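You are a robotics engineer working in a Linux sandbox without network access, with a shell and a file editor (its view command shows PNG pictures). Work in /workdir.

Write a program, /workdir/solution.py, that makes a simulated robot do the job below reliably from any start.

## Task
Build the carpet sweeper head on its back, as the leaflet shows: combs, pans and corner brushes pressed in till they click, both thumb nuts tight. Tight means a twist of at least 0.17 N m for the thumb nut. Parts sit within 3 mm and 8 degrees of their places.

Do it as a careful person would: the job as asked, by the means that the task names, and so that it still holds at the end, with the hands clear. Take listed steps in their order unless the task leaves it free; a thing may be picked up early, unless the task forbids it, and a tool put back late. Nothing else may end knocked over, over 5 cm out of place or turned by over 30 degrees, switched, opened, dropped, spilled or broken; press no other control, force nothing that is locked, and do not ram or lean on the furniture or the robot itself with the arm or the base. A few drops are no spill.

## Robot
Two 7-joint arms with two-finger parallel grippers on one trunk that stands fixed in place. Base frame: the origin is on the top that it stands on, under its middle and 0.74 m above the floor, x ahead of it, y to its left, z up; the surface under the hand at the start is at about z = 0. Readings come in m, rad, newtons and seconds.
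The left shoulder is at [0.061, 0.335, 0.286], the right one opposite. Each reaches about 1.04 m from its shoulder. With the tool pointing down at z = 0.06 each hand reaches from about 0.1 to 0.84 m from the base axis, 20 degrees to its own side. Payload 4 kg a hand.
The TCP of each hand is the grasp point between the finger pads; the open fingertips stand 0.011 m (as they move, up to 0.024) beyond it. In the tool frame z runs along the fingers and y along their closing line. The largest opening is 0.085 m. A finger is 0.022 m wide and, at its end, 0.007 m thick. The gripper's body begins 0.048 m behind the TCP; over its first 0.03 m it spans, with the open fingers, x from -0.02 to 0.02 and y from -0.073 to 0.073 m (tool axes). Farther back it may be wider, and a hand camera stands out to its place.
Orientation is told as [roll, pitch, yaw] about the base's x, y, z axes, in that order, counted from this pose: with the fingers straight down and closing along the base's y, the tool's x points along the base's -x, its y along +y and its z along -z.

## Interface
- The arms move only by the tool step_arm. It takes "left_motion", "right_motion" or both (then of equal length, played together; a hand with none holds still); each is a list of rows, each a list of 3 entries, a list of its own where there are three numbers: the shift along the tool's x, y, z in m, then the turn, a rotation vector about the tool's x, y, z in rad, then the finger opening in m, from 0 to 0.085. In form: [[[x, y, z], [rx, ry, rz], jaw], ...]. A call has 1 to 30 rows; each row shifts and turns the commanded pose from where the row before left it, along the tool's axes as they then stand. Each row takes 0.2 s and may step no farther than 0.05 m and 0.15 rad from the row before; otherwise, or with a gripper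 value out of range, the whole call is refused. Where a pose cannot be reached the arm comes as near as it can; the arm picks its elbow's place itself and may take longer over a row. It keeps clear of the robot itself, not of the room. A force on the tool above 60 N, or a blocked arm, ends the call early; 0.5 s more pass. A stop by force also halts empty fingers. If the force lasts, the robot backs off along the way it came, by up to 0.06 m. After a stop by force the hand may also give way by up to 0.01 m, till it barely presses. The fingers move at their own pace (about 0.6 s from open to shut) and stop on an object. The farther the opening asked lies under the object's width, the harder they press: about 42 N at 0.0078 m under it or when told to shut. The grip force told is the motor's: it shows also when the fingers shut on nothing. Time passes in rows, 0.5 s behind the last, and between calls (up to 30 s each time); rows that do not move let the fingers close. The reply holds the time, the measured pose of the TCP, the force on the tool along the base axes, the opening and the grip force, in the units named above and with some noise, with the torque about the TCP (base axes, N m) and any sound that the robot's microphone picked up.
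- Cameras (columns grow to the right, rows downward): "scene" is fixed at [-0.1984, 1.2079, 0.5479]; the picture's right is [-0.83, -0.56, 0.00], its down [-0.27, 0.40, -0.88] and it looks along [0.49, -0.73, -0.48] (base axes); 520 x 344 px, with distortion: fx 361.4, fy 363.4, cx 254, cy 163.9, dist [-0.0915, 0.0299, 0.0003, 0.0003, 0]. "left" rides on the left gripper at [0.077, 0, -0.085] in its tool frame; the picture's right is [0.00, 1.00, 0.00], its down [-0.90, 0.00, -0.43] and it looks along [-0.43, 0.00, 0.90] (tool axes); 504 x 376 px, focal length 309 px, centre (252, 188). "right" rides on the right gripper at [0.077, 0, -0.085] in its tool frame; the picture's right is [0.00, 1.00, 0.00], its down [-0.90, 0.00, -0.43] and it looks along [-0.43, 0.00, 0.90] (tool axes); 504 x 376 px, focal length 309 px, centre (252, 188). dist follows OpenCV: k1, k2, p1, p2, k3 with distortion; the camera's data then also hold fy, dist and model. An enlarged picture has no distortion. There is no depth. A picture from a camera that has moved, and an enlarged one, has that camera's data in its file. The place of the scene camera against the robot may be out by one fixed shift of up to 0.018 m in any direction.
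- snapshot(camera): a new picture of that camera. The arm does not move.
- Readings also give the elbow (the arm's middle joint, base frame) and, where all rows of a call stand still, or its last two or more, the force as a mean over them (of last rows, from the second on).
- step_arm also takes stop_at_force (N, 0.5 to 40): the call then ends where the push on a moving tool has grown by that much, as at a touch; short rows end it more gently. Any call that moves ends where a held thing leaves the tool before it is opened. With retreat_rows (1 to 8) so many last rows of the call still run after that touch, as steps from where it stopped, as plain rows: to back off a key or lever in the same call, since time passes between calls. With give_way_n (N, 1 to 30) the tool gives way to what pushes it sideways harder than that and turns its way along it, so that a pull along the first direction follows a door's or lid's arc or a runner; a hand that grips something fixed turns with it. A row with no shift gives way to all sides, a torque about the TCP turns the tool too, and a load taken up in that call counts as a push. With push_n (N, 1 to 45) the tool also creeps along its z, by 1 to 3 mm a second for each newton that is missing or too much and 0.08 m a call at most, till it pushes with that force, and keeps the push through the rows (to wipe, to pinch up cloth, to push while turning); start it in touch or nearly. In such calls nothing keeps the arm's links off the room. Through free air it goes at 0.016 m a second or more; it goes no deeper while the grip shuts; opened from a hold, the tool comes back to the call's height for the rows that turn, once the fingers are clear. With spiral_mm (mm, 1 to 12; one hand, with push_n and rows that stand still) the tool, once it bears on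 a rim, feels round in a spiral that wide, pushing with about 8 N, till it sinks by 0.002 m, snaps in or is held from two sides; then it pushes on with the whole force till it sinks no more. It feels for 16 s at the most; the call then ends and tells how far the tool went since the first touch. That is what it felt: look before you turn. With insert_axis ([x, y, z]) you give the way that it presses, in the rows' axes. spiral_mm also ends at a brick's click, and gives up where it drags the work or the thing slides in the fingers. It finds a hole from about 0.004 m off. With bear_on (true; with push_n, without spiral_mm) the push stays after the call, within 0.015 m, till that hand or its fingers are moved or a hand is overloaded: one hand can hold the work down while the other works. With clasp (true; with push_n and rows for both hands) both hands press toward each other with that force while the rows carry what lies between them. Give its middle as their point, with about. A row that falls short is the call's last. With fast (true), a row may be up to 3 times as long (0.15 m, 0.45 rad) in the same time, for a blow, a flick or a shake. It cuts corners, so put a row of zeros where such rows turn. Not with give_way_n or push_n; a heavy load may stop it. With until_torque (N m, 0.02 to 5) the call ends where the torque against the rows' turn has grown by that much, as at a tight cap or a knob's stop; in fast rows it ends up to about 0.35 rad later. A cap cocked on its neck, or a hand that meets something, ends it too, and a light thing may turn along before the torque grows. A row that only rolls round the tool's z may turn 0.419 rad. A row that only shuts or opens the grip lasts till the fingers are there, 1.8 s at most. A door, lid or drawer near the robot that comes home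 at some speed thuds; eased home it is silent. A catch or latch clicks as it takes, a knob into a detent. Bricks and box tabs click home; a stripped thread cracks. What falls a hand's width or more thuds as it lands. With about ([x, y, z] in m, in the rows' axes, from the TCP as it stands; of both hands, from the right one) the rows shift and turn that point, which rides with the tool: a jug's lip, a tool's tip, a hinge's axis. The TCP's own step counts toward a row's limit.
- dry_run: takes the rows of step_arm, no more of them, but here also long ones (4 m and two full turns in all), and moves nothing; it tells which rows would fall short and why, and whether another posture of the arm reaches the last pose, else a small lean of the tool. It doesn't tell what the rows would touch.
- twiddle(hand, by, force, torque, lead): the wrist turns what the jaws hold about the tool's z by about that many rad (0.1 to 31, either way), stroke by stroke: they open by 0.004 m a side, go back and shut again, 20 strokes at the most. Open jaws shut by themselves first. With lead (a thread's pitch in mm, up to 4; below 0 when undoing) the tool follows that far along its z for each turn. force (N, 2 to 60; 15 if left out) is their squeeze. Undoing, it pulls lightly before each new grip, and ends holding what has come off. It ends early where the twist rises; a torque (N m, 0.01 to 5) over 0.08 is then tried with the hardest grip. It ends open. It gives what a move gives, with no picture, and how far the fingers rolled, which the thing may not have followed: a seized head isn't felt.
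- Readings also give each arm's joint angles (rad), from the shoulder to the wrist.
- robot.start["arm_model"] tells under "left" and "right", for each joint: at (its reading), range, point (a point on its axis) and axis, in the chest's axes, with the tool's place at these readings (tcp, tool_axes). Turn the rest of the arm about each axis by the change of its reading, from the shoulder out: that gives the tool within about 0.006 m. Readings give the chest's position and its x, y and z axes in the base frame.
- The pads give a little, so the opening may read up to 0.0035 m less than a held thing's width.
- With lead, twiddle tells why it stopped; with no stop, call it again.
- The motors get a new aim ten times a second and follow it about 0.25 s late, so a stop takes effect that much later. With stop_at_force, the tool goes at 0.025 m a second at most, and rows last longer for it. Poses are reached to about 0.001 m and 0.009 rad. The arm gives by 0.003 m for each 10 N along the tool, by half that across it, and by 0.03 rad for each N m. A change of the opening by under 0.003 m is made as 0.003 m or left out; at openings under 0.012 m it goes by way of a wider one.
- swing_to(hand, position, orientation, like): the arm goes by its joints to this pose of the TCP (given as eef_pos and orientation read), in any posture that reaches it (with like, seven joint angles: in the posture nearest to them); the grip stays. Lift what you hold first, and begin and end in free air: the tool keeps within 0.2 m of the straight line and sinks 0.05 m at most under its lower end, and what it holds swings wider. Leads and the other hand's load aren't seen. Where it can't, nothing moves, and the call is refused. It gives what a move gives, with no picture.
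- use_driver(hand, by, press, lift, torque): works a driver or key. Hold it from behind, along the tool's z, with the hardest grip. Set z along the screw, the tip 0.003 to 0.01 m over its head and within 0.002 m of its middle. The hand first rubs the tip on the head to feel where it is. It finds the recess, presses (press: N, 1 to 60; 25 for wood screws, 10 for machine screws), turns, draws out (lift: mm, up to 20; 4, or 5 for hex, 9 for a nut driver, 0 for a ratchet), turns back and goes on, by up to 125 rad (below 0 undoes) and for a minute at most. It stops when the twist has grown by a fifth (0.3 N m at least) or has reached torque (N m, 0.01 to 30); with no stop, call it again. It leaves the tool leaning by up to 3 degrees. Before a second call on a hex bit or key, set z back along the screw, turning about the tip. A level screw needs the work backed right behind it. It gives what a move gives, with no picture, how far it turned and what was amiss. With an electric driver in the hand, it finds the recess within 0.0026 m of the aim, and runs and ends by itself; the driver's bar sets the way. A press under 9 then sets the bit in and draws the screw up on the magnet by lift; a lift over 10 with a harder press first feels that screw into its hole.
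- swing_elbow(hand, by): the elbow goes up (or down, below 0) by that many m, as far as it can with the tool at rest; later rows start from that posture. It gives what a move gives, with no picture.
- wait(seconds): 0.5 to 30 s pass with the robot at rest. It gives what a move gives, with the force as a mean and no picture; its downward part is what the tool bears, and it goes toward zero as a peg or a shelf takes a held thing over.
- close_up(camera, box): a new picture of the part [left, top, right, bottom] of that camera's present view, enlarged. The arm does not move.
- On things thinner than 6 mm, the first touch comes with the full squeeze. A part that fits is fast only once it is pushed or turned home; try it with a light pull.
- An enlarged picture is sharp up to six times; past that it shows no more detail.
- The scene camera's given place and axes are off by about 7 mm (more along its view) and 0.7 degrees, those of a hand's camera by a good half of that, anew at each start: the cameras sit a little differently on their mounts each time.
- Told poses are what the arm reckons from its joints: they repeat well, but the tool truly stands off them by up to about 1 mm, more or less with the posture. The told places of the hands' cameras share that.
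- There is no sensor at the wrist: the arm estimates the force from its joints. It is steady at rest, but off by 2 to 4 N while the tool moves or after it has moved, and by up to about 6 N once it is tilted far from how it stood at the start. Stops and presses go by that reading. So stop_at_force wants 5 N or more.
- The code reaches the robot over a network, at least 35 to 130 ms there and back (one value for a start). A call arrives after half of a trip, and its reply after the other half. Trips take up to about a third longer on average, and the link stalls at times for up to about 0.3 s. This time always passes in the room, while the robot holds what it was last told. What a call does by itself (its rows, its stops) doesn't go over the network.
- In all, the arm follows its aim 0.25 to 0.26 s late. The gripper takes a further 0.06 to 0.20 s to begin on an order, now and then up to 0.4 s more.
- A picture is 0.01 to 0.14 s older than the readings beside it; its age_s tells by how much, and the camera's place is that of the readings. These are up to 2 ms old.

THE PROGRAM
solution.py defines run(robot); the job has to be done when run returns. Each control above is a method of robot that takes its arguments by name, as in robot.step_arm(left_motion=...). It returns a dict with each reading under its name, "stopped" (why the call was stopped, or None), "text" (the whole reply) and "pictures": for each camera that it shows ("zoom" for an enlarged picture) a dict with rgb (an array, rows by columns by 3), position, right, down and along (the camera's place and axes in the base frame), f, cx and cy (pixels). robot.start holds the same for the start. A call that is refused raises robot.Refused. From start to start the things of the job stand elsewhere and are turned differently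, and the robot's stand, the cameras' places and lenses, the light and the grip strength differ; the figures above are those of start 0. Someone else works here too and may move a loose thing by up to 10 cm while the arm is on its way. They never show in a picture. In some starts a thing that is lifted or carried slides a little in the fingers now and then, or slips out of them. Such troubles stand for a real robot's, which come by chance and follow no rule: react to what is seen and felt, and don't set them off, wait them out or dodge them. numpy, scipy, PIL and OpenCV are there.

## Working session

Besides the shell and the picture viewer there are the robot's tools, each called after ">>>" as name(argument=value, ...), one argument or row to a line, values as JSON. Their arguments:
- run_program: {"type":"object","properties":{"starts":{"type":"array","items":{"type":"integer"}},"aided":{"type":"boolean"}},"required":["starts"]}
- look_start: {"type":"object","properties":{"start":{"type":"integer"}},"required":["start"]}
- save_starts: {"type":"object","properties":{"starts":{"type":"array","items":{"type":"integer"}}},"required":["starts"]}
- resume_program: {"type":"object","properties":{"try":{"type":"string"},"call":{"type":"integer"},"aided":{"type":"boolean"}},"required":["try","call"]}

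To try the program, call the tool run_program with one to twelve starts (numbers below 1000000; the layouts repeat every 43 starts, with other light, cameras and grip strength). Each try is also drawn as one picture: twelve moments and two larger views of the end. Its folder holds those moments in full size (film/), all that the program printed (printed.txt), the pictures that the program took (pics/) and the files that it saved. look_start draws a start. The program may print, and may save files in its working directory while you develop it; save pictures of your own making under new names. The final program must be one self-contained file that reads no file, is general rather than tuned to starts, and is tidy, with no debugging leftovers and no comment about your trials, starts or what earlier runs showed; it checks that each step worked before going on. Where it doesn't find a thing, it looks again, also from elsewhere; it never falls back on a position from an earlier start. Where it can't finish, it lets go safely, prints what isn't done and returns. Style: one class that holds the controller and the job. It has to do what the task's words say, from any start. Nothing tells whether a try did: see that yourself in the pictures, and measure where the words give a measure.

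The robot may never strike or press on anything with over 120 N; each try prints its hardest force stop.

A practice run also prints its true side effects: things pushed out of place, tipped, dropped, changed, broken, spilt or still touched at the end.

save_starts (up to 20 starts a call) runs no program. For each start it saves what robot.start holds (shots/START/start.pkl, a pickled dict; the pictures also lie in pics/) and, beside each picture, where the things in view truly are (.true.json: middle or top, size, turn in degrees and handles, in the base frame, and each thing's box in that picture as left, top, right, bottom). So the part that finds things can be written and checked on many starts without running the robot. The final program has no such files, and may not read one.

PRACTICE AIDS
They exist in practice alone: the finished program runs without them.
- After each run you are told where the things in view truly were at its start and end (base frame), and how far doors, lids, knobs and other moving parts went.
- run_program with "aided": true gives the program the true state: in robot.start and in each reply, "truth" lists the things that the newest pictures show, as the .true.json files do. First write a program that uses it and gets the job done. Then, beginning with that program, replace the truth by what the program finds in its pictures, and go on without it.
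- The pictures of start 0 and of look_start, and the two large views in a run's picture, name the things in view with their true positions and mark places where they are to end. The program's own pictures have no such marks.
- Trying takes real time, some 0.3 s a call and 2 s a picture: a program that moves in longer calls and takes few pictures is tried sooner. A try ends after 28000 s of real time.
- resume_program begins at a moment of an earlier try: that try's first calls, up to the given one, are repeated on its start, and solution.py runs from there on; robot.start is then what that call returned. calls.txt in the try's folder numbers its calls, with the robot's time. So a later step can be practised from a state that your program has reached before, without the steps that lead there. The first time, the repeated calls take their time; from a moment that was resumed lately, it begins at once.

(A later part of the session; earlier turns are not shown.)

```bash
cd /workdir; cat src/5_planning.py; 
```

```text
# ---------------------------------------------------------------- reach

SHOULDER = {hand: np.array([0.06, 0.33 * SIDE[hand], 0.286]) for hand in HANDS}
UPPER_ARM, FOREARM, WRIST = 0.4208, 0.3143, 0.3095
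NEAREST, FARTHEST = 0.249, 0.727
CARRY_HEIGHT = 0.082
BEARINGS = (1.25, 0.42, -0.42, -1.25)


def excess(value, easy, limit):
    """A cost that is 0 up to the easy value, climbs steeply near the limit and is infinite beyond it."""
    share = np.maximum((value - easy) / (limit - easy), 0)
    return np.where(share > 1, np.inf, share ** 2 + 2 * share ** 16)


def strain(hand, tools):
    """How awkward each of these tool poses is for the arm with its elbow up; infinite out of reach."""
    x, y, z, position = np.moveaxis(tools[..., :3, :], -1, 0)
    wrist = position - WRIST * z - SHOULDER[hand]
    span, out = norm(wrist, axis=-1), norm(wrist[..., :2], axis=-1)
    pitch = np.arctan2(out, wrist[..., 2]) + np.arccos(
        np.clip((span ** 2 + FOREARM ** 2 - UPPER_ARM ** 2) / (2 * span * FOREARM), -1, 1))
    forearm = np.concatenate([wrist[..., :2] * (np.sin(pitch) / out)[..., None], np.cos(pitch)[..., None]], -1)
    bend = np.arccos(np.clip((forearm * z).sum(-1), -1, 1))
    twist = np.arctan2((forearm * y).sum(-1), (forearm * x).sum(-1))
    return (excess(span, 0.68, FARTHEST) + excess(span, 0.29, NEAREST) + excess(bend, 1.7, 1.98) + excess(bend, 0.5, 0.25)
            + 2 * excess(np.abs(twist), 1.4, 2.85) + excess(np.abs(np.arctan2(wrist[..., 1], wrist[..., 0])), 1.9, 2.5)
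            + 2 * excess(np.arccos(np.clip(-z[..., 2], -1, 1)), 0, 1.3))


def to_polar(hand, tool):
    """The wrist's radius, bearing and height about the shoulder, and the tool's lean and twist against that bearing."""
    wrist = apply(tool, (0, 0, -WRIST)) - SHOULDER[hand]
    bearing = np.arctan2(wrist[1], wrist[0])
    turned = spin(z=-bearing) @ tool @ DOWN
    quaternion = Rotation.from_matrix(turned[:3, :3]).as_quat()
    twist = wrap(2 * np.arctan2(quaternion[2], quaternion[3]))
    return np.array([norm(wrist[:2]), bearing, wrist[2], *turn_of(turned @ spin(z=-twist))[:2], twist])


def from_polar(hand, polar):
    radius, bearing, height, lean_x, lean_y, twist = polar
    return (pose(SHOULDER[hand], (0, 0, bearing)) @ pose((radius, 0, height), (lean_x, lean_y, 0)) @ spin(z=twist)
            @ DOWN @ shift(z=WRIST))


def in_span(polar, margin):
    """The polar pose with its radius brought within the arm's span."""
    least, most = (np.sqrt(max(span ** 2 - polar[2] ** 2, 0.04)) for span in (NEAREST + margin, FARTHEST - margin))
    return np.r_[np.clip(polar[0], least, most), polar[1:]]


def reachable(hand, tool, margin=0.004):
    return from_polar(hand, in_span(to_polar(hand, tool), margin))


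def eye_over(hand, point, height):
    """The tool pose from which the hand's camera looks straight down on a point, or as near as the arm gets."""
    way = point[:2] - SHOULDER[hand][:2]
    camera = pose((*point[:2], height), (0, 0, np.arctan2(way[1], way[0]))) @ DOWN @ spin(z=PI / 2)
    return reachable(hand, camera @ inv(NOMINAL_MOUNT), 0.02)


def lookout(hand, bearing, radius=0.43):
    """A high tool pose for a picture of the table at that bearing from the shoulder, counted outwards."""
    return eye_over(hand, SHOULDER[hand] + radius * np.array([np.cos(bearing), SIDE[hand] * np.sin(bearing), 0]), 0.53)


# ---------------------------------------------------------------- clearance

LEEWAY = 0.001
MARGINS = {"leaflet": 0.004, "robot": 0.006, "housing": 0.0, "rack": 0.0, "cradle": 0.0}


def clearance(points, things, table=True):
    """The distance from each point to the nearest thing, less that thing's margin, up to 0.05 m."""
    nearest = np.full(len(points), 0.05)
    for thing in things:
        shape, local = BULKS[thing.kind], apply(inv(thing.frame), points)
        close = ((local > shape.low - 0.05) & (local < shape.high + 0.05)).all(1)
        if close.any():
            away = distance(shape, local[close]) - MARGINS.get(thing.kind, 0.0005)
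            nearest[close] = np.minimum(nearest[close], away)
    return np.minimum(nearest, points[:, 2]) if table else nearest


def crowding(tool, width, slack, things, leeway=0.0):
    """How cramped the hand is as it comes in along its fingers and grips; infinite where it would touch."""
    cost = 0.0
    for opening, back in ((width, 0), (width + 2 * slack, 0), (width + 2 * slack, 0.03)):
        hand, at = gripper(round(opening / MM)), tool @ shift(z=-back)
        for points, easy, limit in ((hand.fingers, 0.002, 0.0005), (hand.links, 0.02, 0.003), (hand.body, 0.045, 0.002)):
            cost += excess(clearance(apply(at, points), things).min() + leeway, easy, limit) / 3
            if cost == np.inf:
                return cost
    return cost


# ---------------------------------------------------------------- grasps

ACROSS, LENGTHWISE = np.eye(4), spin(z=PI / 2)


def grips(kind, points, turns, width, depths, leans, slack, cost=0.0):
    """Ways to hold a part: at a point, leaning about the closing line, the fingertips' low corner a depth below it."""
    found, hand = [], gripper(round(width) + 3)
    for point, turn, depth, lean in product(points, turns, depths, [0] + [s * lean for lean in leans for s in BOTH]):
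        corner = -np.sign(lean) * 0.011
        tool = (pose(np.multiply(point, MM)) @ turn @ DOWN @ shift(corner * max(0, 1 - abs(lean) / 0.8), 0, depth * MM)
                @ spin(y=lean) @ shift(-corner, 0, -fingertip(width * MM)))
        if distance(BULKS[kind], apply(tool, np.r_[hand.fingers, hand.links])).min() > 0.0005:
            found.append(Record(tool=tool, width=width * MM, slack=slack * MM,
                                cost=cost + 0.01 * norm(point[:2]) + 0.5 * (1 - depth / depths[0])))
    return found


SIDEWAYS = [spin(x=s * PI / 2) @ spin(z=turn) for s in BOTH for turn in (0, PI)]
LEANS = (0.15, 0.3, 0.45, 0.6, 0.8)
GRIPS = {
    "comb": grips("comb", [(x, 0, 28) for x in (0, -25, 25)], [ACROSS], 3, [14], LEANS, 4)
    + grips("comb", [(x, 0, 2) for x in (83.5, 81)], SIDEWAYS, 4, [4.5, 3], LEANS, 4),
    "pan": grips("pan", [(0, 0, 30)], [LENGTHWISE], 6, [12, 5], LEANS, 4)
    + grips("pan", [(0, 0, 20)], [ACROSS], 37, [8], LEANS, 4, cost=0.5),
    "wheel": grips("wheel", [(0, 0, 16)], [LENGTHWISE], 12.5, [8, 4.5, 2], [], 3),
    "roller": grips("roller", [(0, 0, 0)], [ACROSS], 17.2, [4], LEANS, 2)
    + grips("roller", [(s * 40, 0, 0) for s in BOTH], [ACROSS], 41, [6], LEANS, 3, cost=1),
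    "guard": grips("guard", [(0, y, 4) for y in (0, -48, 48)], [LENGTHWISE], 29, [2.6], LEANS, 3),
    "nut": grips("nut", [(0, 0, 5.5)], [ACROSS], 24, [3.1], LEANS, 3),
    "housing": grips("housing", [(x, s * 96.4, 42) for x in (0, -50, 50) for s in BOTH], [ACROSS], 3.2, [10, 4], LEANS, 4)
    + grips("housing", [(135, s * 80, 38) for s in BOTH], [ACROSS, spin(z=PI)], 29.7, [8], LEANS, 3, cost=2),
    "brush": grips("brush", [(0, 0, 6)], [ACROSS], 27.8, [3.5], LEANS, 3),
}
HALF_TURNS = np.array([np.eye(4), spin(z=PI)])
ROLLS = np.array([turn @ spin(x=roll) for turn in HALF_TURNS for roll in PI / 18 * np.arange(36)])
TURNS = np.array([spin(z=turn) for turn in PI / 12 * np.arange(24)])
SYMMETRIES = {"comb": HALF_TURNS, "pan": HALF_TURNS, "guard": HALF_TURNS, "wheel": ROLLS, "roller": ROLLS,
              "nut": TURNS, "brush": TURNS, "housing": HALF_TURNS}
SEATING = dict(GRIPS, nut=GRIPS["nut"][:1])


def holds(hand, kind, frame, grip):
    """The equivalent poses of a part at that place, with the strain of holding it so there and above it."""
    frames = frame @ SYMMETRIES[kind]
    tools = frames @ grip.tool
    return frames, strain(hand, tools) + strain(hand, shift(z=0.05) @ tools)


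def repeats(tools, shunned):
    """For each tool pose, how many of those at which something went wrong it is like."""
    return sum((np.abs(tools - failed)[:, :3] < (0.2, 0.2, 0.2, 0.02)).all((1, 2)) for failed in shunned)


def best_hold(hand, kind, frame, grip, things, shunned=(), leeway=0.0):
    """The cheapest clear way to hold a part at that place: its cost and the part's equivalent pose."""
    frames, costs = holds(hand, kind, frame, grip)
    costs += 1.5 * repeats(frames @ grip.tool, shunned)
    best = np.inf, None
    for k in np.argsort(costs):
        if costs[k] >= best[0]:
            break
        cost = costs[k] + crowding(frames[k] @ grip.tool, grip.width, grip.slack, things, leeway)
        best = (cost, frames[k]) if cost < best[0] else best
    return best


def best_grip(kind, places, things, shunned=(), hands=HANDS, ways=None):
    """The cheapest hand and grip that suit a part at all of these places; without any, the cost is infinite."""
    options = [(grip.cost + sum(holds(hand, kind, place, grip)[1].min() for place in places), hand, grip)
               for hand in hands for grip in ways or GRIPS[kind]]
    best = Record(cost=np.inf)
    for least, hand, grip in sorted(options, key=lambda option: option[0]):
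        if least >= best.cost:
            break
        found = [best_hold(hand, kind, place, grip, things, shunned) for place in places]
        cost = grip.cost + sum(cost for cost, _ in found)
        if cost < best.cost:
            best = Record(cost=cost, hand=hand, grip=grip, frames=[frame for _, frame in found])
    return best


def screwing_arc(hand, place, grip, things):
    """The pose in which to set a nut on its stud, and how far the hand can turn it from there with a stroke to spare."""
    frames, costs = holds(hand, "nut", place, grip)
    costs += [crowding(frame @ grip.tool, grip.width, grip.slack, things, LEEWAY) for frame in frames]
    cost, first, steps = min((costs[first - np.arange(steps + 5)].max() - 0.3 * steps, first, steps)
                             for first in range(len(frames)) for steps in range(1, 15))
    return (frames[first], steps * PI / 12) if cost < np.inf and abs(grip.tool[2, 2]) > 0.995 else (None, 0)


def find_room(housing, home, seats, things, shunned):
    """If a seat is hardly in reach, a grip on the housing and the small shift that mends it best; else None."""
    def cost_after(move):
        around = [Record(kind=thing.kind, frame=move @ thing.frame) if thing is housing or thing.base is housing else thing
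                  for thing in things + [housing]]
        return max(best_grip(seat.kind, [move @ housing.frame @ seat.place], around, ways=SEATING[seat.kind]).cost
                   for seat in seats)

    present = cost_after(np.eye(4))
    if present < 6:
        return None
    outline, others = apply(housing.frame, SKINS["housing"][::20]), [thing for thing in things if thing.base is not housing]
    room = min(0.004, clearance(outline, others, table=False).min() - 0.001)
    moves = [pose(home[:3, 3] - housing.frame[:3, 3]) @ shift(way * np.cos(angle), way * np.sin(angle))
             for way in (0.013, 0.026, 0.038) for angle in PI / 6 * np.arange(12)]
    options = [(cost_after(move) + 60 * gap(move @ housing.frame, home), move) for move in moves
               if clearance(apply(move, outline), others, table=False).min() > room]
    for cost, move in sorted(options, key=lambda option: option[0]):
        if cost > present - 2 or cost == np.inf:
            break
        plan = best_grip("housing", [housing.frame, move @ housing.frame], things, shunned)
        if plan.cost < np.inf:
            plan.shift = move
            return plan
    return None


def find_meeting(giver, given, kind, grip, things, shunned):
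    """Tool poses in the air at which both hands hold a part, the giver by its present grip; or None."""
    taker, best = OTHER[giver], None
    frames = np.tile(np.eye(4), (12000, 1, 1))
    frames[:, :3, :3] = Rotation.random(len(frames), 0).as_matrix()
    frames[:, :3, 3] = np.random.default_rng(0).uniform((0.24, -0.08, 0.17), (0.42, 0.08, 0.24), (len(frames), 3))
    giving = frames @ given.tool
    mine, theirs = (np.vstack([hand.fingers, hand.links, hand.body])
                    for hand in (gripper(round(way.width / MM) + 10) for way in (given, grip)))
    mine = cKDTree(apply(given.tool, mine))
    for symmetry in SYMMETRIES[kind]:
        if mine.query(apply(symmetry @ grip.tool, theirs))[0].min() < (0.012 if kind == "wheel" else 0.02):
            continue
        taking = frames @ symmetry @ grip.tool
        apart = SIDE[giver] * ((giving - taking) @ (0, 0, -WRIST, 1))[:, 1]
        costs = (strain(giver, giving) + strain(taker, taking) + excess(apart, 0.42, 0.25) + 3 * repeats(taking, shunned)
                 + strain(giver, giving @ shift(z=-0.1)) + strain(taker, taking @ shift(z=-0.11)))
        for k in np.argsort(costs)[:5]:
            cost = costs[k] + crowding(giving[k], given.width, 0.04, things) + crowding(taking[k], grip.width, 0.04, things)
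            if cost < (best.cost if best else np.inf):
                best = Record(cost=cost, giver=giving[k], taker=taking[k])
    return best


def find_relay(hand, kind, grip, seat, things, views):
    """A bare spot amid the kit where the hand can stand its part upright, and from where some hand can seat it."""
    random = np.random.default_rng(len(things))
    kit = np.array([thing.frame[:2, 3] for thing in things if thing.kind in SHAPES])
    trials = np.c_[random.choice(kit, 2500) + random.uniform(-0.2, 0.2, (2500, 2)), random.uniform(0, PI, 2500)]
    trials = trials[(trials[:, 0] > 0.08) & (trials[:, 0] < 0.62) & (np.abs(trials[:, 1] - seat[1, 3]) < 0.5)]
    body = apply(resting(kind), SKINS[kind][::1 + len(SKINS[kind]) // 30])
    room = clearance(placed(trials, body).reshape(-1, 3), things, table=False).reshape(len(trials), -1).min(1)
    trials, room = trials[room > 0.012], room[room > 0.012]
    if not len(trials):
        return None
    ground = placed(trials, np.r_[body * (1, 1, 0), probes(kind, 0)[1]])
    bare = np.max([coverage([view], "bare", ground) for view in views], axis=0)
    frames = np.array([pose((x, y, 0), (0, 0, yaw)) @ resting(kind) for x, y, yaw in trials])[:, None]
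    takers = [taker for taker in HANDS if best_grip(kind, [seat], things, (), [taker], SEATING[kind]).cost < np.inf]
    costs = (excess(room, 0.045, 0.012) + excess(bare, 1, 0.9) + norm(trials[:, :2] - seat[:2, 3], axis=1)
             + holds(hand, kind, frames, grip)[1].min(1)
             + np.min([holds(taker, kind, frames, GRIPS[kind][0])[1].min(1) for taker in takers] + [room + np.inf], 0))
    for k in np.argsort(costs)[:15]:
        cost, frame = best_hold(hand, kind, frames[k, 0], grip, things)
        if cost + costs[k] < np.inf and best_grip(kind, [frame, seat], things, (), takers, SEATING[kind]).cost < np.inf:
            return frame
    return None


# ---------------------------------------------------------------- the job

def seats(kind, xs, ys, z):
    return [Record(kind=kind, place=shift(x * MM, y * MM, z * MM)) for x in xs for y in ys]


LEAFLET = (seats("comb", [0], [-47, 47], 4), seats("pan", [0], [-75.7, 75.7], 4),
           seats("wheel", [-100.2, 100.2], [-52, 52], 40), seats("roller", [0], [-22.5, 22.5], 40),
           seats("guard", [-100.2, 100.2], [0], 44), seats("nut", [-100.2, 100.2], [0], 52),
           seats("brush", [-135, 135], [-80, 80], 44))
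STOCK = {"cradle": 1, "pan": 2, "comb": 2, "rack": 1, "guard": 2, "nut": 2, "brush": 4}
BASES = ("housing", "rack", "cradle")
LAID_IN = ("wheel", "roller", "guard")
ENTRIES = {"comb": (0.044, 0.009), "pan": (0.044, 0.009), "wheel": (0.030, 0.010), "roller": (0.026, 0.010),
           "guard": (0.022,), "nut": (0.012,), "brush": (0.014,)}
PROBES = np.array([(0, 0), (0, 0), (1.7, 0), (-1.7, 0), (0, 1.4), (0, -1.4)]) * MM
PUSHES = (10, 16, 22, 28, 34, 40, 44, 47)
TIGHT, PITCH_MM, WRIST_ROOM = 0.23, 1.0, 1.9
OPEN, NARROWEST = 0.085, 0.013
GIVE = np.array([0.00015, 0.00015, 0.0004])
ON_BASE = (0.0015, 0.001, 0.001, 0.002, 0.01, 0.01)
GRIPPED = (0.002, 0.0003, 0.0002, 0.003, 0.004, 0.004)
SLID = (0.0002, 0.0002, 0.003, 0.002, 0.02, 0.002)
ASKEW = (0.004, 0.0003, 0.005, 0.004, 0.15, 0.004)
PASSED = (0.003, 0.002, 0.003, 0.01, 0.04, 0.01)
DETOURS = sorted(product((0, 0.04, 0.1, 0.2, 0.3), (0, 0.05, 0.1, 0.17, 0.25, -0.06)), key=lambda way: 2 * way[0] + abs(way[1]))
```

```bash
cd /workdir; sed -n 1,320p src/6_builder.py; 
```

```text
class Trouble(Exception):
    """A step went wrong and may be tried again."""


class SweeperBuilder:
    """Drives both arms, keeps track of the things on the table, and does the job."""

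    def __init__(self, robot):
        self.robot, self.state, self.sounds = robot, robot.start, ""
        self.jaw = dict.fromkeys(HANDS, OPEN)
        self.mount = dict.fromkeys(HANDS, NOMINAL_MOUNT)
        self.held = dict.fromkeys(HANDS)
        self.things, self.overview, self.shunned = [new_thing("robot", np.eye(4))], [], []
        self.housing = self.home = None

    # ------------------------------------------------------------ moving

    def ask(self, control, **arguments):
        try:
            reply = getattr(self.robot, control)(**arguments)
        except self.robot.Refused as refusal:
            raise Trouble(f"{control} was refused: {refusal}") from None
        self.sounds += str(reply.get("heard", ""))
        return reply

    def call(self, control, **arguments):
        """Use a control that gives readings, and notice a part that has left the fingers. Gives why it stopped."""
        self.state = self.ask(control, **arguments)
        for hand, part in self.held.items():
            if part and self.jaw[hand] == 0 and self.opening(hand) < 0.4 * part.width:
                self.give_up_hold(hand, self.tool(hand) @ part.tool_part)
                self.lose(part, f"slipped out of the {hand} hand")
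        return self.state["stopped"]

    def tool(self, hand):
        turn = Rotation.from_euler("xyz", self.state[f"{hand}_orientation"]).as_rotvec()
        return pose(self.state[f"{hand}_eef_pos"], turn) @ READING_ZERO

    def opening(self, hand):
        return self.state[f"{hand}_opening"]

    def force(self, hand):
        return np.array(self.state.get(f"{hand}_mean force", self.state[f"{hand}_ft_force"]))

    def rows(self, hand, poses, pace=1.0):
        """Rows that lead the tool from where it stands through these poses."""
        rows, last = [], self.tool(hand)
        for goal in poses:
            step = inv(last) @ goal
            way, turn = step[:3, 3], turn_of(step)
            count = int(max(norm(way) / 0.049, norm(turn) / 0.147) / pace) + 1
            rows += [[(way @ pose(turn=turn * k / count)[:3, :3] / count).tolist(), (turn / count).tolist(), self.jaw[hand]]
                     for k in range(count)]
            last = goal
        return rows

    def move(self, hand, *poses, pace=1.0, rest=0, **options):
        """Go through the poses in straight lines, then rest some rows. Gives the reason if the move was stopped."""
        rows = self.rows(hand, poses, pace) + [[[0, 0, 0], [0, 0, 0], self.jaw[hand]]] * rest
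        for k in range(0, len(rows), 30):
            if self.call("step_arm", **{f"{hand}_motion": rows[k:k + 30]}, **options):
                return self.state["stopped"]
        return None

    def go(self, hand, *poses, **options):
        """A move through free air."""
        if self.move(hand, *poses, **options):
            raise Trouble(f"the {hand} hand was stopped on its way")

    def settle(self, hand, goal, within=0.0005):
        """Correct the small rest of a move until the tool reads as standing at the goal."""
        for gain in (1, 0.7, 0.7, 0.5, 0.5, 0.5):
            miss = inv(self.tool(hand)) @ goal
            if max(norm(miss[:2, 3]), abs(miss[2, 3]) / 3, 0.08 * norm(turn_of(miss))) < within:
                return
            self.go(hand, self.tool(hand) @ pose(gain * miss[:3, 3], gain * turn_of(miss)), pace=0.3, rest=1)
        if norm((inv(goal) @ self.tool(hand))[:3, 3]) > 0.003:
            raise Trouble(f"the {hand} hand fell short")

    def feel(self, hand, goal, pace=0.1):
        """Move gently towards the goal. Tells whether the hand met something."""
        return self.move(hand, goal, pace=pace, stop_at_force=8) is not None

    def bear(self, hand, push, unloaded):
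        """Shift the arm's aim so that it bears straight down with that force; unloaded is its reading in the air."""
        self.move(hand, pose((self.force(hand) - unloaded - (0, 0, push)) * GIVE) @ self.tool(hand), rest=3)

    def touch_down(self, hand, depth):
        """Lower the held part until it bears lightly, by that depth at most. Gives the force read before."""
        self.move(hand, rest=3)
        unloaded = self.force(hand)
        if self.feel(hand, shift(z=-depth) @ self.tool(hand), pace=0.04):
            self.bear(hand, 3, unloaded)
        return unloaded

    def set_jaw(self, hand, opening):
        self.jaw[hand] = float(min(opening, OPEN))
        self.move(hand, rest=2)

    def back_off(self, hand, way=0.045, pace=0.25):
        """Draw the hand back along its fingers."""
        self.go(hand, reachable(hand, self.tool(hand) @ shift(z=-way), 0), pace=pace, rest=1)

    def swept(self, hand):
        """Points on the hand and on what it holds, in the tool's frame."""
        part = self.held[hand]
        shape = gripper(round((part.width if part else self.jaw[hand]) / MM))
        return np.vstack([shape.fingers[::7], shape.links[::3], shape.body]
                         + ([apply(part.tool_part, SKINS[part.kind][::5])] if part else []))

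    def aloft(self, hand, tool):
        """That tool pose, raised until the hand and its load are at carrying height."""
        return reachable(hand, shift(z=max(0, CARRY_HEIGHT - apply(tool, self.swept(hand))[:, 2].min())) @ tool)

    def travel(self, hand, goal):
        """Go to a pose at carrying height or over it, on an arc about the shoulder that clears the things."""
        if not self.held[hand]:
            self.jaw[hand] = OPEN
        start = self.aloft(hand, self.tool(hand))
        a, b, points = to_polar(hand, start), to_polar(hand, goal), self.swept(hand)
        ends = min(clearance(apply(tool, points), self.placed()).min() for tool in (start, goal))
        count = int(max(norm((b - a) * (1, max(a[0], b[0]), 1, 0, 0, 0)) / 0.042, norm((b - a)[3:]) / 0.12)) + 1
        for rise, inward in DETOURS:
            path, steps = [start], np.linspace(0, 1, count + 1 + int(50 * max(rise, abs(inward))))
            for t in steps[1:-1]:
                polar, bulge = a + t * (b - a), min(1, 4 * t, 4 - 4 * t)
                polar[2] += bulge * (rise + max(a[2], b[2]) - polar[2])
                polar[0] -= bulge * inward
                path.append(self.aloft(hand, from_polar(hand, in_span(polar, 0.025 * bulge))))
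            if (all(clearance(apply(tool, points), self.placed()).min() > min(0.015, ends - 0.002) for tool in path)
                    and self.in_reach(hand, path + [goal])):
                return self.go(hand, *path, goal, rest=1)
        raise Trouble(f"the {hand} hand has no clear way")

    def in_reach(self, hand, path):
        some = path[:-1:1 + len(path) // 20] + path[-1:]
        return "fall short" not in self.ask("dry_run", **{f"{hand}_motion": self.rows(hand, some, pace=20)})["text"]

    def parked(self, hand):
        return gap(self.tool(hand), lookout(hand, BEARINGS[0])) < 0.03

    def park(self, hand):
        """Take a hand out of the other's way, high on its own side."""
        if not self.parked(hand):
            self.travel(hand, lookout(hand, BEARINGS[0]))

    def unfold(self):
        """Bring both arms from any posture to their parking places, elbows up."""
        for hand in HANDS:
            self.move(hand, shift(-0.03, 0, max(0, 0.38 - self.tool(hand)[2, 3])) @ self.tool(hand))
        for hand in sorted(HANDS, key=lambda hand: -SIDE[hand] * self.tool(hand)[1, 3]):
            if any(self.persist(1, self.swing, hand, bearing) for bearing in BEARINGS):
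                self.park(hand)

    def swing(self, hand, bearing):
        goal = lookout(hand, bearing)
        orientation = Rotation.from_matrix((goal @ inv(READING_ZERO))[:3, :3]).as_euler("xyz")
        self.call("swing_to", hand=hand, position=goal[:3, 3].tolist(), orientation=orientation.tolist(),
                  like=[-SIDE[hand] * bearing, 0.1, 0, 1.6, 0, 1.0, 0])

    def withdraw(self):
        """After trouble, draw the empty hands back from whatever they touch, and lift a held part clear."""
        for hand in sorted(HANDS, key=lambda hand: self.held[hand] is not None):
            if self.held[hand]:
                self.go(hand, self.aloft(hand, self.tool(hand)), pace=0.25)
            elif not self.parked(hand):
                if self.jaw[hand] == 0:
                    self.set_jaw(hand, max(NARROWEST, self.opening(hand) + 0.006))
                self.back_off(hand)

    # ------------------------------------------------------------ what is where

    def add(self, thing):
        self.things.append(thing)
        return thing

    def placed(self, but=None):
        """The things whose places are known."""
        return [thing for thing in self.things if thing is not but and not (thing.lost or thing.base and thing.base.lost)]

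    def loose(self, kind):
        return [thing for thing in self.things if thing.kind == kind and not thing.seat]

    def vacant(self, seats):
        return [seat for seat in seats if not any(thing.seat is seat for thing in self.things)]

    def relocate(self, thing, frame):
        """Note a thing's new place; what it bears goes along."""
        for rider in self.things:
            if rider.base is thing:
                rider.frame = frame @ inv(thing.frame) @ rider.frame
        thing.frame = frame

    def lose(self, thing, how="is not in its place"):
        thing.lost, thing.base, thing.seat = True, None, None
        thing.mistaken.append(thing.frame)
        raise Trouble(f"the {thing.kind} {how}")

    # ------------------------------------------------------------ seeing

    def look(self, hand):
        picture = self.ask("snapshot", camera=hand)["pictures"][hand]
        return make_view(picture, self.tool(hand), self.mount[hand], self.opening(hand))

    def look_from(self, hand, tool):
        self.park(OTHER[hand])
        self.travel(hand, tool)
        return self.look(hand)

    def blockers(self, view, thing):
        """What may hide a thing in a picture."""
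        found = [view.hand] + bulks(other for other in self.placed(thing) if gap(other.frame, thing.frame) < 0.25)
        for hand, part in self.held.items():
            if part and part is not thing:
                found.append((BULKS[part.kind], self.tool(hand) @ part.tool_part))
            if not self.parked(hand) and gap(self.tool(hand), view.tool) > 0:
                found.append((gripper(round(self.opening(hand) / MM)).shape, self.tool(hand)))
        return found

    def calibrate(self, hand, views):
        """Find how the camera sits on the hand from where the open fingers show in its pictures."""
        fingers = Record(**vars(views[0]))
        fingers.image, fingers.camera = np.mean([view.image for view in views], axis=0), NOMINAL_MOUNT
        error, _ = align(OPEN_PADS, np.eye(4), fingers, [0.004] * 3 + [0.007] * 3, about=NOMINAL_MOUNT, blockers=[])
        self.mount[hand] = inv(error) @ NOMINAL_MOUNT
        for view in views:
            view.camera = view.tool @ self.mount[hand]

    def survey(self):
        """Look over the whole table and find the kit. What isn't seen counts as lost, to be searched for."""
        self.things, self.overview = self.things[:1], []
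        self.unfold()
        for hand in HANDS:
            views = [self.look_from(hand, lookout(hand, bearing)) for bearing in BEARINGS]
            self.calibrate(hand, views)
            self.overview += views
        self.housing, = self.take_stock("housing", 1, shift(x=0.4), 1.2)
        if self.housing.lost:
            self.find_again(self.housing)
        self.home = self.housing.frame
        self.add(new_thing("leaflet", find_leaflet(self.overview, self.home)))
        for kind, count in STOCK.items():
            for thing in self.take_stock(kind, count, self.home, 0.5 if count == 1 else 0.75):
                for part, frame in contents(kind, thing.frame):
                    self.add(new_thing(part, frame, base=thing))

    def take_stock(self, kind, count, near, within):
        found = sightings(kind, self.overview, TILTS[kind] if kind == "comb" else [0], self.placed(), near, within)
        if kind == "rack":
            found.sort(key=lambda rack: -rack.quality - min(
                likeness(*wheel, self.overview) for wheel in contents(kind, rack.frame)))
        things = [new_thing(kind, sighting.frame) for sighting in found[:count]]
        things += [new_thing(kind, near, lost=True) for _ in range(count - len(things))]
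        return [self.add(thing) for thing in things]

    def find_again(self, thing):
        """Search for a lost thing: first round its last place, then all over the table, asking less and less."""
        point, candidates = thing.frame[:3, 3], []
        hands = sorted(HANDS, key=lambda hand: abs(norm(point[:2] - SHOULDER[hand][:2]) - 0.42))
        vantages = [(hand, eye_over(hand, point, 0.43)) for hand in hands]
        vantages += [(hand, lookout(hand, bearing, radius)) for radius in (0.43, 0.66) for hand in hands for bearing in BEARINGS]
        for count, (hand, tool) in enumerate(vantages):
            if clearance(apply(tool, self.swept(hand)), self.placed()).min() < 0.02:
                continue
            view = self.look_from(hand, tool)
            for sighting in sightings(thing.kind, [view], TILTS.get(thing.kind, [0]), self.placed(), thing.frame, 1.0):
                sighting.quality -= 0.2 * (gap(sighting.frame, thing.frame) + any(
                    gap(sighting.frame, frame) < 0.01 for frame in thing.mistaken))
                candidates.append(sighting)
            best = max(candidates, key=lambda sighting: sighting.quality, default=None)
            if best and best.quality > 0.5 - 0.02 * count:
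                thing.lost = False
                return self.relocate(thing, min(best.frame @ HALF_TURNS, key=lambda at: norm(turn_of(inv(at) @ thing.frame)))
                                     if thing.kind in BASES else best.frame)
        raise Trouble(f"the {thing.kind} was not found")

    def track(self, view, thing):
        """Measure anew a thing that rests on the table, or on a base that has just been measured."""
        blockers = self.blockers(view, thing)
        if thing.base:
            frame, quality = fit_edges(thing.kind, thing.frame, view, ON_BASE, blockers, thing.frame)
        else:
            rest = levelled(thing.kind, thing.frame)
            frame, quality = measure(thing.kind, rest, view, 1, blockers)
            wider, better = measure(thing.kind, rest, view, 4, blockers)
            if better > quality + 0.05:
                frame, quality = wider, better
        if quality < (0.3 if thing.kind == "brush" else 0.5):
            self.lose(thing)
        self.relocate(thing, frame)
        thing.mistaken = []

    def check_hold(self, hand, view):
        """See whether the held part has slid in the fingers, and note where it now lies."""
        part = self.held[hand]
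        expected, about = view.tool @ part.tool_part, plumb(view.tool)
        frame, share = fit_edges(part.kind, expected, view, SLID, [view.hand], about)
        if share < 0.85 * part.share:
            askew, better = fit_edges(part.kind, expected, view, ASKEW, [view.hand], about)
            if better > share + 0.1:
                frame, share = askew, better
        if share < 0.55 * part.share:
            part.regrip = True
            raise Trouble(f"the {part.kind} is not seen as it was gripped")
        before, after = (project(view, apply(at, SHAPES[part.kind].filling)) for at in (expected, frame))
        if np.median(norm(after - before, axis=1)) > 1.2:
            part.tool_part = inv(view.tool) @ frame

    # ------------------------------------------------------------ handling parts

    def plan(self, part, seat):
        """How to take a part: so that it can go straight to its seat, or else in the easiest way."""
        kind, others, place = part.kind, self.placed(part), self.housing.frame @ seat.place
        plans = [best_grip(kind, [part.frame, place], others, self.shunned, ways=SEATING[kind])]
        for hand in HANDS if plans[0].cost > 8 else ():
            plans.append(best_grip(kind, [part.frame], others, self.shunned, [hand]))
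            plans[-1].cost += 8 + min(5, best_grip(kind, [place], others, self.shunned, [OTHER[hand]], SEATING[kind]).cost)
        return min(plans, key=lambda plan: plan.cost)

    def fetch(self, seats):
```

```bash
cd /workdir; sed -n 321,620p src/6_builder.py; 
```

```text
        """Pick up the part that is easiest to bring to one of these seats."""
        parts = self.loose(seats[0].kind)
        plans = [[self.plan(part, seat) for seat in seats] for part in parts]
        costs = np.array([[min(plan.cost, 99) for plan in row] for row in plans])
        i, j = min(zip(*linear_sum_assignment(costs)), key=lambda pair: costs[pair])
        if plans[i][j].cost == np.inf:
            self.lose(parts[i], "is out of reach")
        hand, parts[i].goal = plans[i][j].hand, seats[j]
        self.take(parts[i], plans[i][j])
        self.go(hand, shift(z=0.03) @ self.tool(hand), pace=0.2)

    def take(self, part, plan):
        """Come in on a resting part, looking at it twice on the way, and grip it."""
        hand, grip = plan.hand, plan.grip
        part_tool = inv(part.frame) @ plan.frames[0] @ grip.tool

        def locate(view):
            for thing in filter(None, (part.base, part)):
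                self.track(view, thing)
            return part.frame @ part_tool

        self.shunned.append(part.frame @ part_tool)
        tool = locate(self.look_from(hand, reachable(hand, part.frame @ part_tool @ shift(z=-0.115))))
        if (crowding(tool, grip.width, grip.slack, self.placed(part), LEEWAY) == np.inf
                or not self.in_reach(hand, [tool @ shift(z=-0.04), tool])):
            raise Trouble(f"the {part.kind} can't be gripped that way")
        self.stand_off(hand, grip, tool)
        self.grip(hand, part, grip, locate(self.look(hand)))
        self.shunned.pop()

    def stand_off(self, hand, grip, tool):
        self.jaw[hand] = max(NARROWEST, grip.width + 2 * grip.slack)
        self.go(hand, tool @ shift(z=-0.04), pace=0.6, rest=2)

    def grip(self, hand, part, grip, tool):
        """Move in from the stand-off, shut the fingers on the part and measure how it lies between them."""
        self.settle(hand, tool @ shift(z=-0.04), 0.0008)
        if self.feel(hand, tool):
            raise Trouble(f"the fingers met something at the {part.kind}")
        self.settle(hand, tool)
        self.set_jaw(hand, 0)
        if abs(self.opening(hand) - grip.width) > min(0.004, 0.6 * grip.width):
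            raise Trouble(f"the fingers did not shut on the {part.kind}")
        view = self.look(hand)
        miss = inv(view.tool) @ tool
        expected = view.tool @ pose(miss[:3, 3] * (1, 0, 1), turn_of(miss) * (0, 1, 0)) @ inv(tool) @ part.frame
        frame, share = fit_edges(part.kind, expected, view, GRIPPED, self.blockers(view, part), plumb(view.tool))
        if share < 0.25:
            raise Trouble(f"the {part.kind} is not seen between the fingers")
        self.things, self.held[hand] = [thing for thing in self.things if thing is not part], part
        part.tool_part, part.width, part.slack = inv(view.tool) @ frame, grip.width, grip.slack
        part.share, part.regrip, part.base = np.nan_to_num(share, nan=0.7), False, None

    def present_grip(self, hand):
        part = self.held[hand]
        return Record(tool=inv(part.tool_part), width=part.width, slack=part.slack)

    def give_up_hold(self, hand, frame):
        part, self.held[hand] = self.held[hand], None
        self.relocate(self.add(part), frame)

    def let_go(self, hand, frame):
        """Open the fingers a little and draw them back from the part, which rests at that pose."""
        part = self.held[hand]
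        self.give_up_hold(hand, frame)
        self.set_jaw(hand, max(NARROWEST, part.width + 2 * part.slack))
        self.back_off(hand)

    def deliver(self, hand):
        """Take the held part to its seat or, if this grip can't, a stage nearer."""
        part, grip, things = self.held[hand], self.present_grip(hand), self.placed()
        place = self.housing.frame @ part.goal.place
        self.park(OTHER[hand])
        if not part.regrip:
            if part.kind == "nut":
                frame, sweep = screwing_arc(hand, place, grip, things)
            else:
                frame, sweep = best_hold(hand, part.kind, place, grip, things, self.shunned, LEEWAY)[1], 0
            if frame is not None:
                return self.insert(hand, frame, sweep)
        spot = None if part.kind == "wheel" else find_relay(hand, part.kind, grip, place, things, self.overview)
        return self.hand_over(hand, place) if spot is None else self.set_down(hand, spot)

    def set_down(self, hand, frame):
        goal = frame @ inv(self.held[hand].tool_part)
        self.travel(hand, self.aloft(hand, goal))
        if not self.feel(hand, shift(z=0.01) @ goal):
            self.settle(hand, shift(z=0.01) @ goal, 0.001)
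            self.touch_down(hand, 0.014)
        self.let_go(hand, frame)

    def hand_over(self, giver, place):
        """Pass the held part to the other hand in the air, for a grip that can seat it or stand it upright."""
        taker, part, given = OTHER[giver], self.held[giver], self.present_grip(giver)
        ranked = sorted(GRIPS[part.kind], key=lambda grip: grip.cost + min(
            best_hold(taker, part.kind, place, grip, self.placed())[0], 23 + 3 * grip.tool[2, 2]))
        for grip in ranked[:12]:
            meeting = find_meeting(giver, given, part.kind, grip, self.placed(), self.shunned)
            if meeting:
                break
        else:
            raise Trouble(f"the {part.kind} can't be passed to the other hand")
        self.shunned.append(meeting.taker)
        self.travel(giver, meeting.giver)
        self.travel(taker, meeting.taker @ shift(z=-0.11))
        view = self.look(taker)
        part.frame = self.tool(giver) @ part.tool_part
        part.frame, share = fit_edges(part.kind, part.frame, view, PASSED, self.blockers(view, part), self.tool(giver))
        if share < 0.45:
            raise Trouble(f"the {taker} hand does not see the {part.kind}")
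        tool = part.frame @ given.tool @ inv(meeting.giver) @ meeting.taker
        self.stand_off(taker, grip, tool)
        self.grip(taker, part, grip, tool)
        self.held[giver] = None
        self.shunned.pop()
        self.set_jaw(giver, max(NARROWEST, given.width + 2 * given.slack))
        self.back_off(giver)
        self.back_off(giver, 0.06, pace=1)

    def make_room(self, seats):
        """Drag the housing a little if that brings these seats within better reach. Tells whether it did."""
        housing = self.housing
        plan = find_room(housing, self.home, seats, self.placed(housing), self.shunned)
        if plan is None:
            return False
        self.take(housing, plan)
        try:
            self.go(plan.hand, plan.shift @ self.tool(plan.hand), pace=0.05, rest=2, stop_at_force=25)
        finally:
            if self.held[plan.hand]:
                self.let_go(plan.hand, upright(self.tool(plan.hand) @ housing.tool_part))
        self.track(self.look_from(plan.hand, eye_over(plan.hand, housing.frame[:3, 3], 0.4)), housing)
        return True

    # ------------------------------------------------------------ seating parts

    def take_aim(self, hand):
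        """Measure the held part and the housing in one picture."""
        view = self.look(hand)
        self.check_hold(hand, view)
        self.track(view, self.housing)

    def insert(self, hand, frame, sweep):
        """Put the held part into its seat, where it is to have that pose. If it catches, try a little to each side."""
        part, place = self.held[hand], inv(self.housing.frame) @ frame
        entry = ENTRIES[part.kind][0]

        def goal(height=0.0):
            return self.housing.frame @ shift(z=height) @ place @ inv(part.tool_part)

        self.shunned.append(goal())
        self.travel(hand, self.aloft(hand, goal(entry + 0.002)))
        self.take_aim(hand)
        if not self.in_reach(hand, [goal(entry), goal()]):
            raise Trouble(f"the {hand} hand does not reach the seat of the {part.kind}")
        self.sounds = ""
        for probe in PROBES:
            self.go(hand, goal(entry), pace=0.3, rest=1)
            self.settle(hand, goal(entry), 0.001)
            self.take_aim(hand)
            if self.lower(hand, pose(plumb(goal())[:3, :2] @ probe) @ goal(), sweep):
                break
        else:
            part.regrip = True
            raise Trouble(f"the {part.kind} does not go into its seat")
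        self.shunned.pop()
        if part.kind == "nut":
            self.tighten(hand)
        part.base, part.seat = self.housing, part.goal
        self.let_go(hand, self.housing.frame @ part.seat.place)
        if part.kind in LAID_IN:
            self.confirm(hand, part)

    def lower(self, hand, seated, sweep):
        """Lower the held part towards the tool pose at which it is seated. Tells whether it went in."""
        kind = self.held[hand].kind

        def height():
            return self.tool(hand)[2, 3] - seated[2, 3]

        for k, stage in enumerate(ENTRIES[kind]):
            if k and self.feel(hand, shift(z=stage) @ seated):
                return False
            self.settle(hand, shift(z=stage) @ seated)
        unloaded = self.touch_down(hand, height() + 0.005)
        if kind in LAID_IN:
            return abs(height()) < 0.0035
        if kind == "nut":
            return 0 < height() < 0.0105 and self.start_thread(hand, sweep, seated[2, 3] + 0.0072)
        return (height() < 0.0065 and self.press(hand, unloaded)) or self.clicked()

    def clicked(self):
        return "snap" in self.sounds or "click" in self.sounds

    def press(self, hand, unloaded):
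        """Press harder and harder until the part clicks home. Tells whether it did."""
        for push in PUSHES:
            clicked = self.clicked()
            self.bear(hand, push, unloaded)
            if clicked:
                break
        self.bear(hand, 2, unloaded)
        return self.clicked()

    def start_thread(self, hand, sweep, highest):
        """Turn the nut under a light push without letting go. If it stays too high, turn it back and say so."""
        tool_part = self.held[hand].tool_part
        sweep = min(sweep, self.state[f"{hand}_joint angles"][6] + WRIST_ROOM)
        arc = [self.tool(hand) @ tool_part @ spin(z=-angle) @ inv(tool_part) for angle in np.arange(0, max(sweep, 0.3), 0.14)]
        self.go(hand, *arc[1:], rest=2, push_n=4)
        if self.tool(hand)[2, 3] < highest:
            return True
        self.go(hand, *arc[::-1], rest=1)
        return False

    def tighten(self, hand):
        """Run the nut down until it bears the torque."""
        nut = self.held[hand]
        self.jaw[hand] = nut.width + 2 * nut.slack
        for _ in range(5):
            self.call("twiddle", hand=hand, by=31, force=15, torque=TIGHT, lead=PITCH_MM)
            if "torque asked" in self.state["text"]:
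                return
            if "nothing" in self.state["text"]:
                break
        self.let_go(hand, self.housing.frame @ nut.goal.place)
        self.lose(nut, "did not come tight")

    def confirm(self, hand, part):
        """Look whether a part that was only laid in lies in its seat."""
        self.jaw[hand] = OPEN
        self.back_off(hand, 0.06, pace=1)
        view = self.look(hand)
        self.track(view, self.housing)
        self.track(view, part)
        miss = inv(self.housing.frame @ part.seat.place) @ part.frame
        if norm(miss[:3, 3]) > 0.003 or norm(turn_of(miss)) > 0.12:
            part.seat = None
            raise Trouble(f"the {part.kind} does not lie in its seat")
        part.frame = self.housing.frame @ part.seat.place

    # ------------------------------------------------------------ the job

    def fill_a_seat(self, step):
        """Work on until one more seat of this step is filled."""
        seats = self.vacant(step)
        for _ in range(12):
            if len(self.vacant(step)) < max(len(seats), 1) or not seats:
                return
            needed = [self.housing] + [part.base or part for part in self.loose(seats[0].kind)]
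            lost = [thing for thing in needed if thing.lost]
            holding = [hand for hand in HANDS if self.held[hand]]
            if lost:
                self.find_again(lost[0])
            elif holding:
                self.deliver(holding[0])
            elif not self.make_room(seats):
                self.fetch(seats)
        raise Trouble(f"the {seats[0].kind} gets no nearer to its seat")

    def clear_hand(self, hand):
        """Put down what a hand may still hold, and take the hand away."""
        if self.held[hand]:
            self.feel(hand, shift(z=-self.tool(hand)[2, 3]) @ self.tool(hand))
            self.let_go(hand, self.tool(hand) @ self.held[hand].tool_part)
        self.park(hand)

    def persist(self, tries, action, *arguments):
        """Do something, and after each trouble withdraw and begin again. Tells whether it got done."""
        for count in range(tries):
            try:
                if count:
                    self.withdraw()
                if count % 5 == 4:
                    self.unfold()
                action(*arguments)
                return True
            except Trouble as trouble:
                print(f"Trouble: {trouble}.")
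        return False

    def run(self):
        going = self.persist(3, self.survey)
        for step in LEAFLET:
            while going and self.vacant(step):
                going = self.persist(7, self.fill_a_seat, step)
        for hand in HANDS:
            self.persist(5, self.clear_hand, hand)
        undone = [f"{len(self.vacant(step))} x {step[0].kind}" for step in LEAFLET if self.vacant(step)]
        print(f"Not done: {', '.join(undone)}." if undone else "The sweeper head is built.")


def run(robot):
    SweeperBuilder(robot).run()
```

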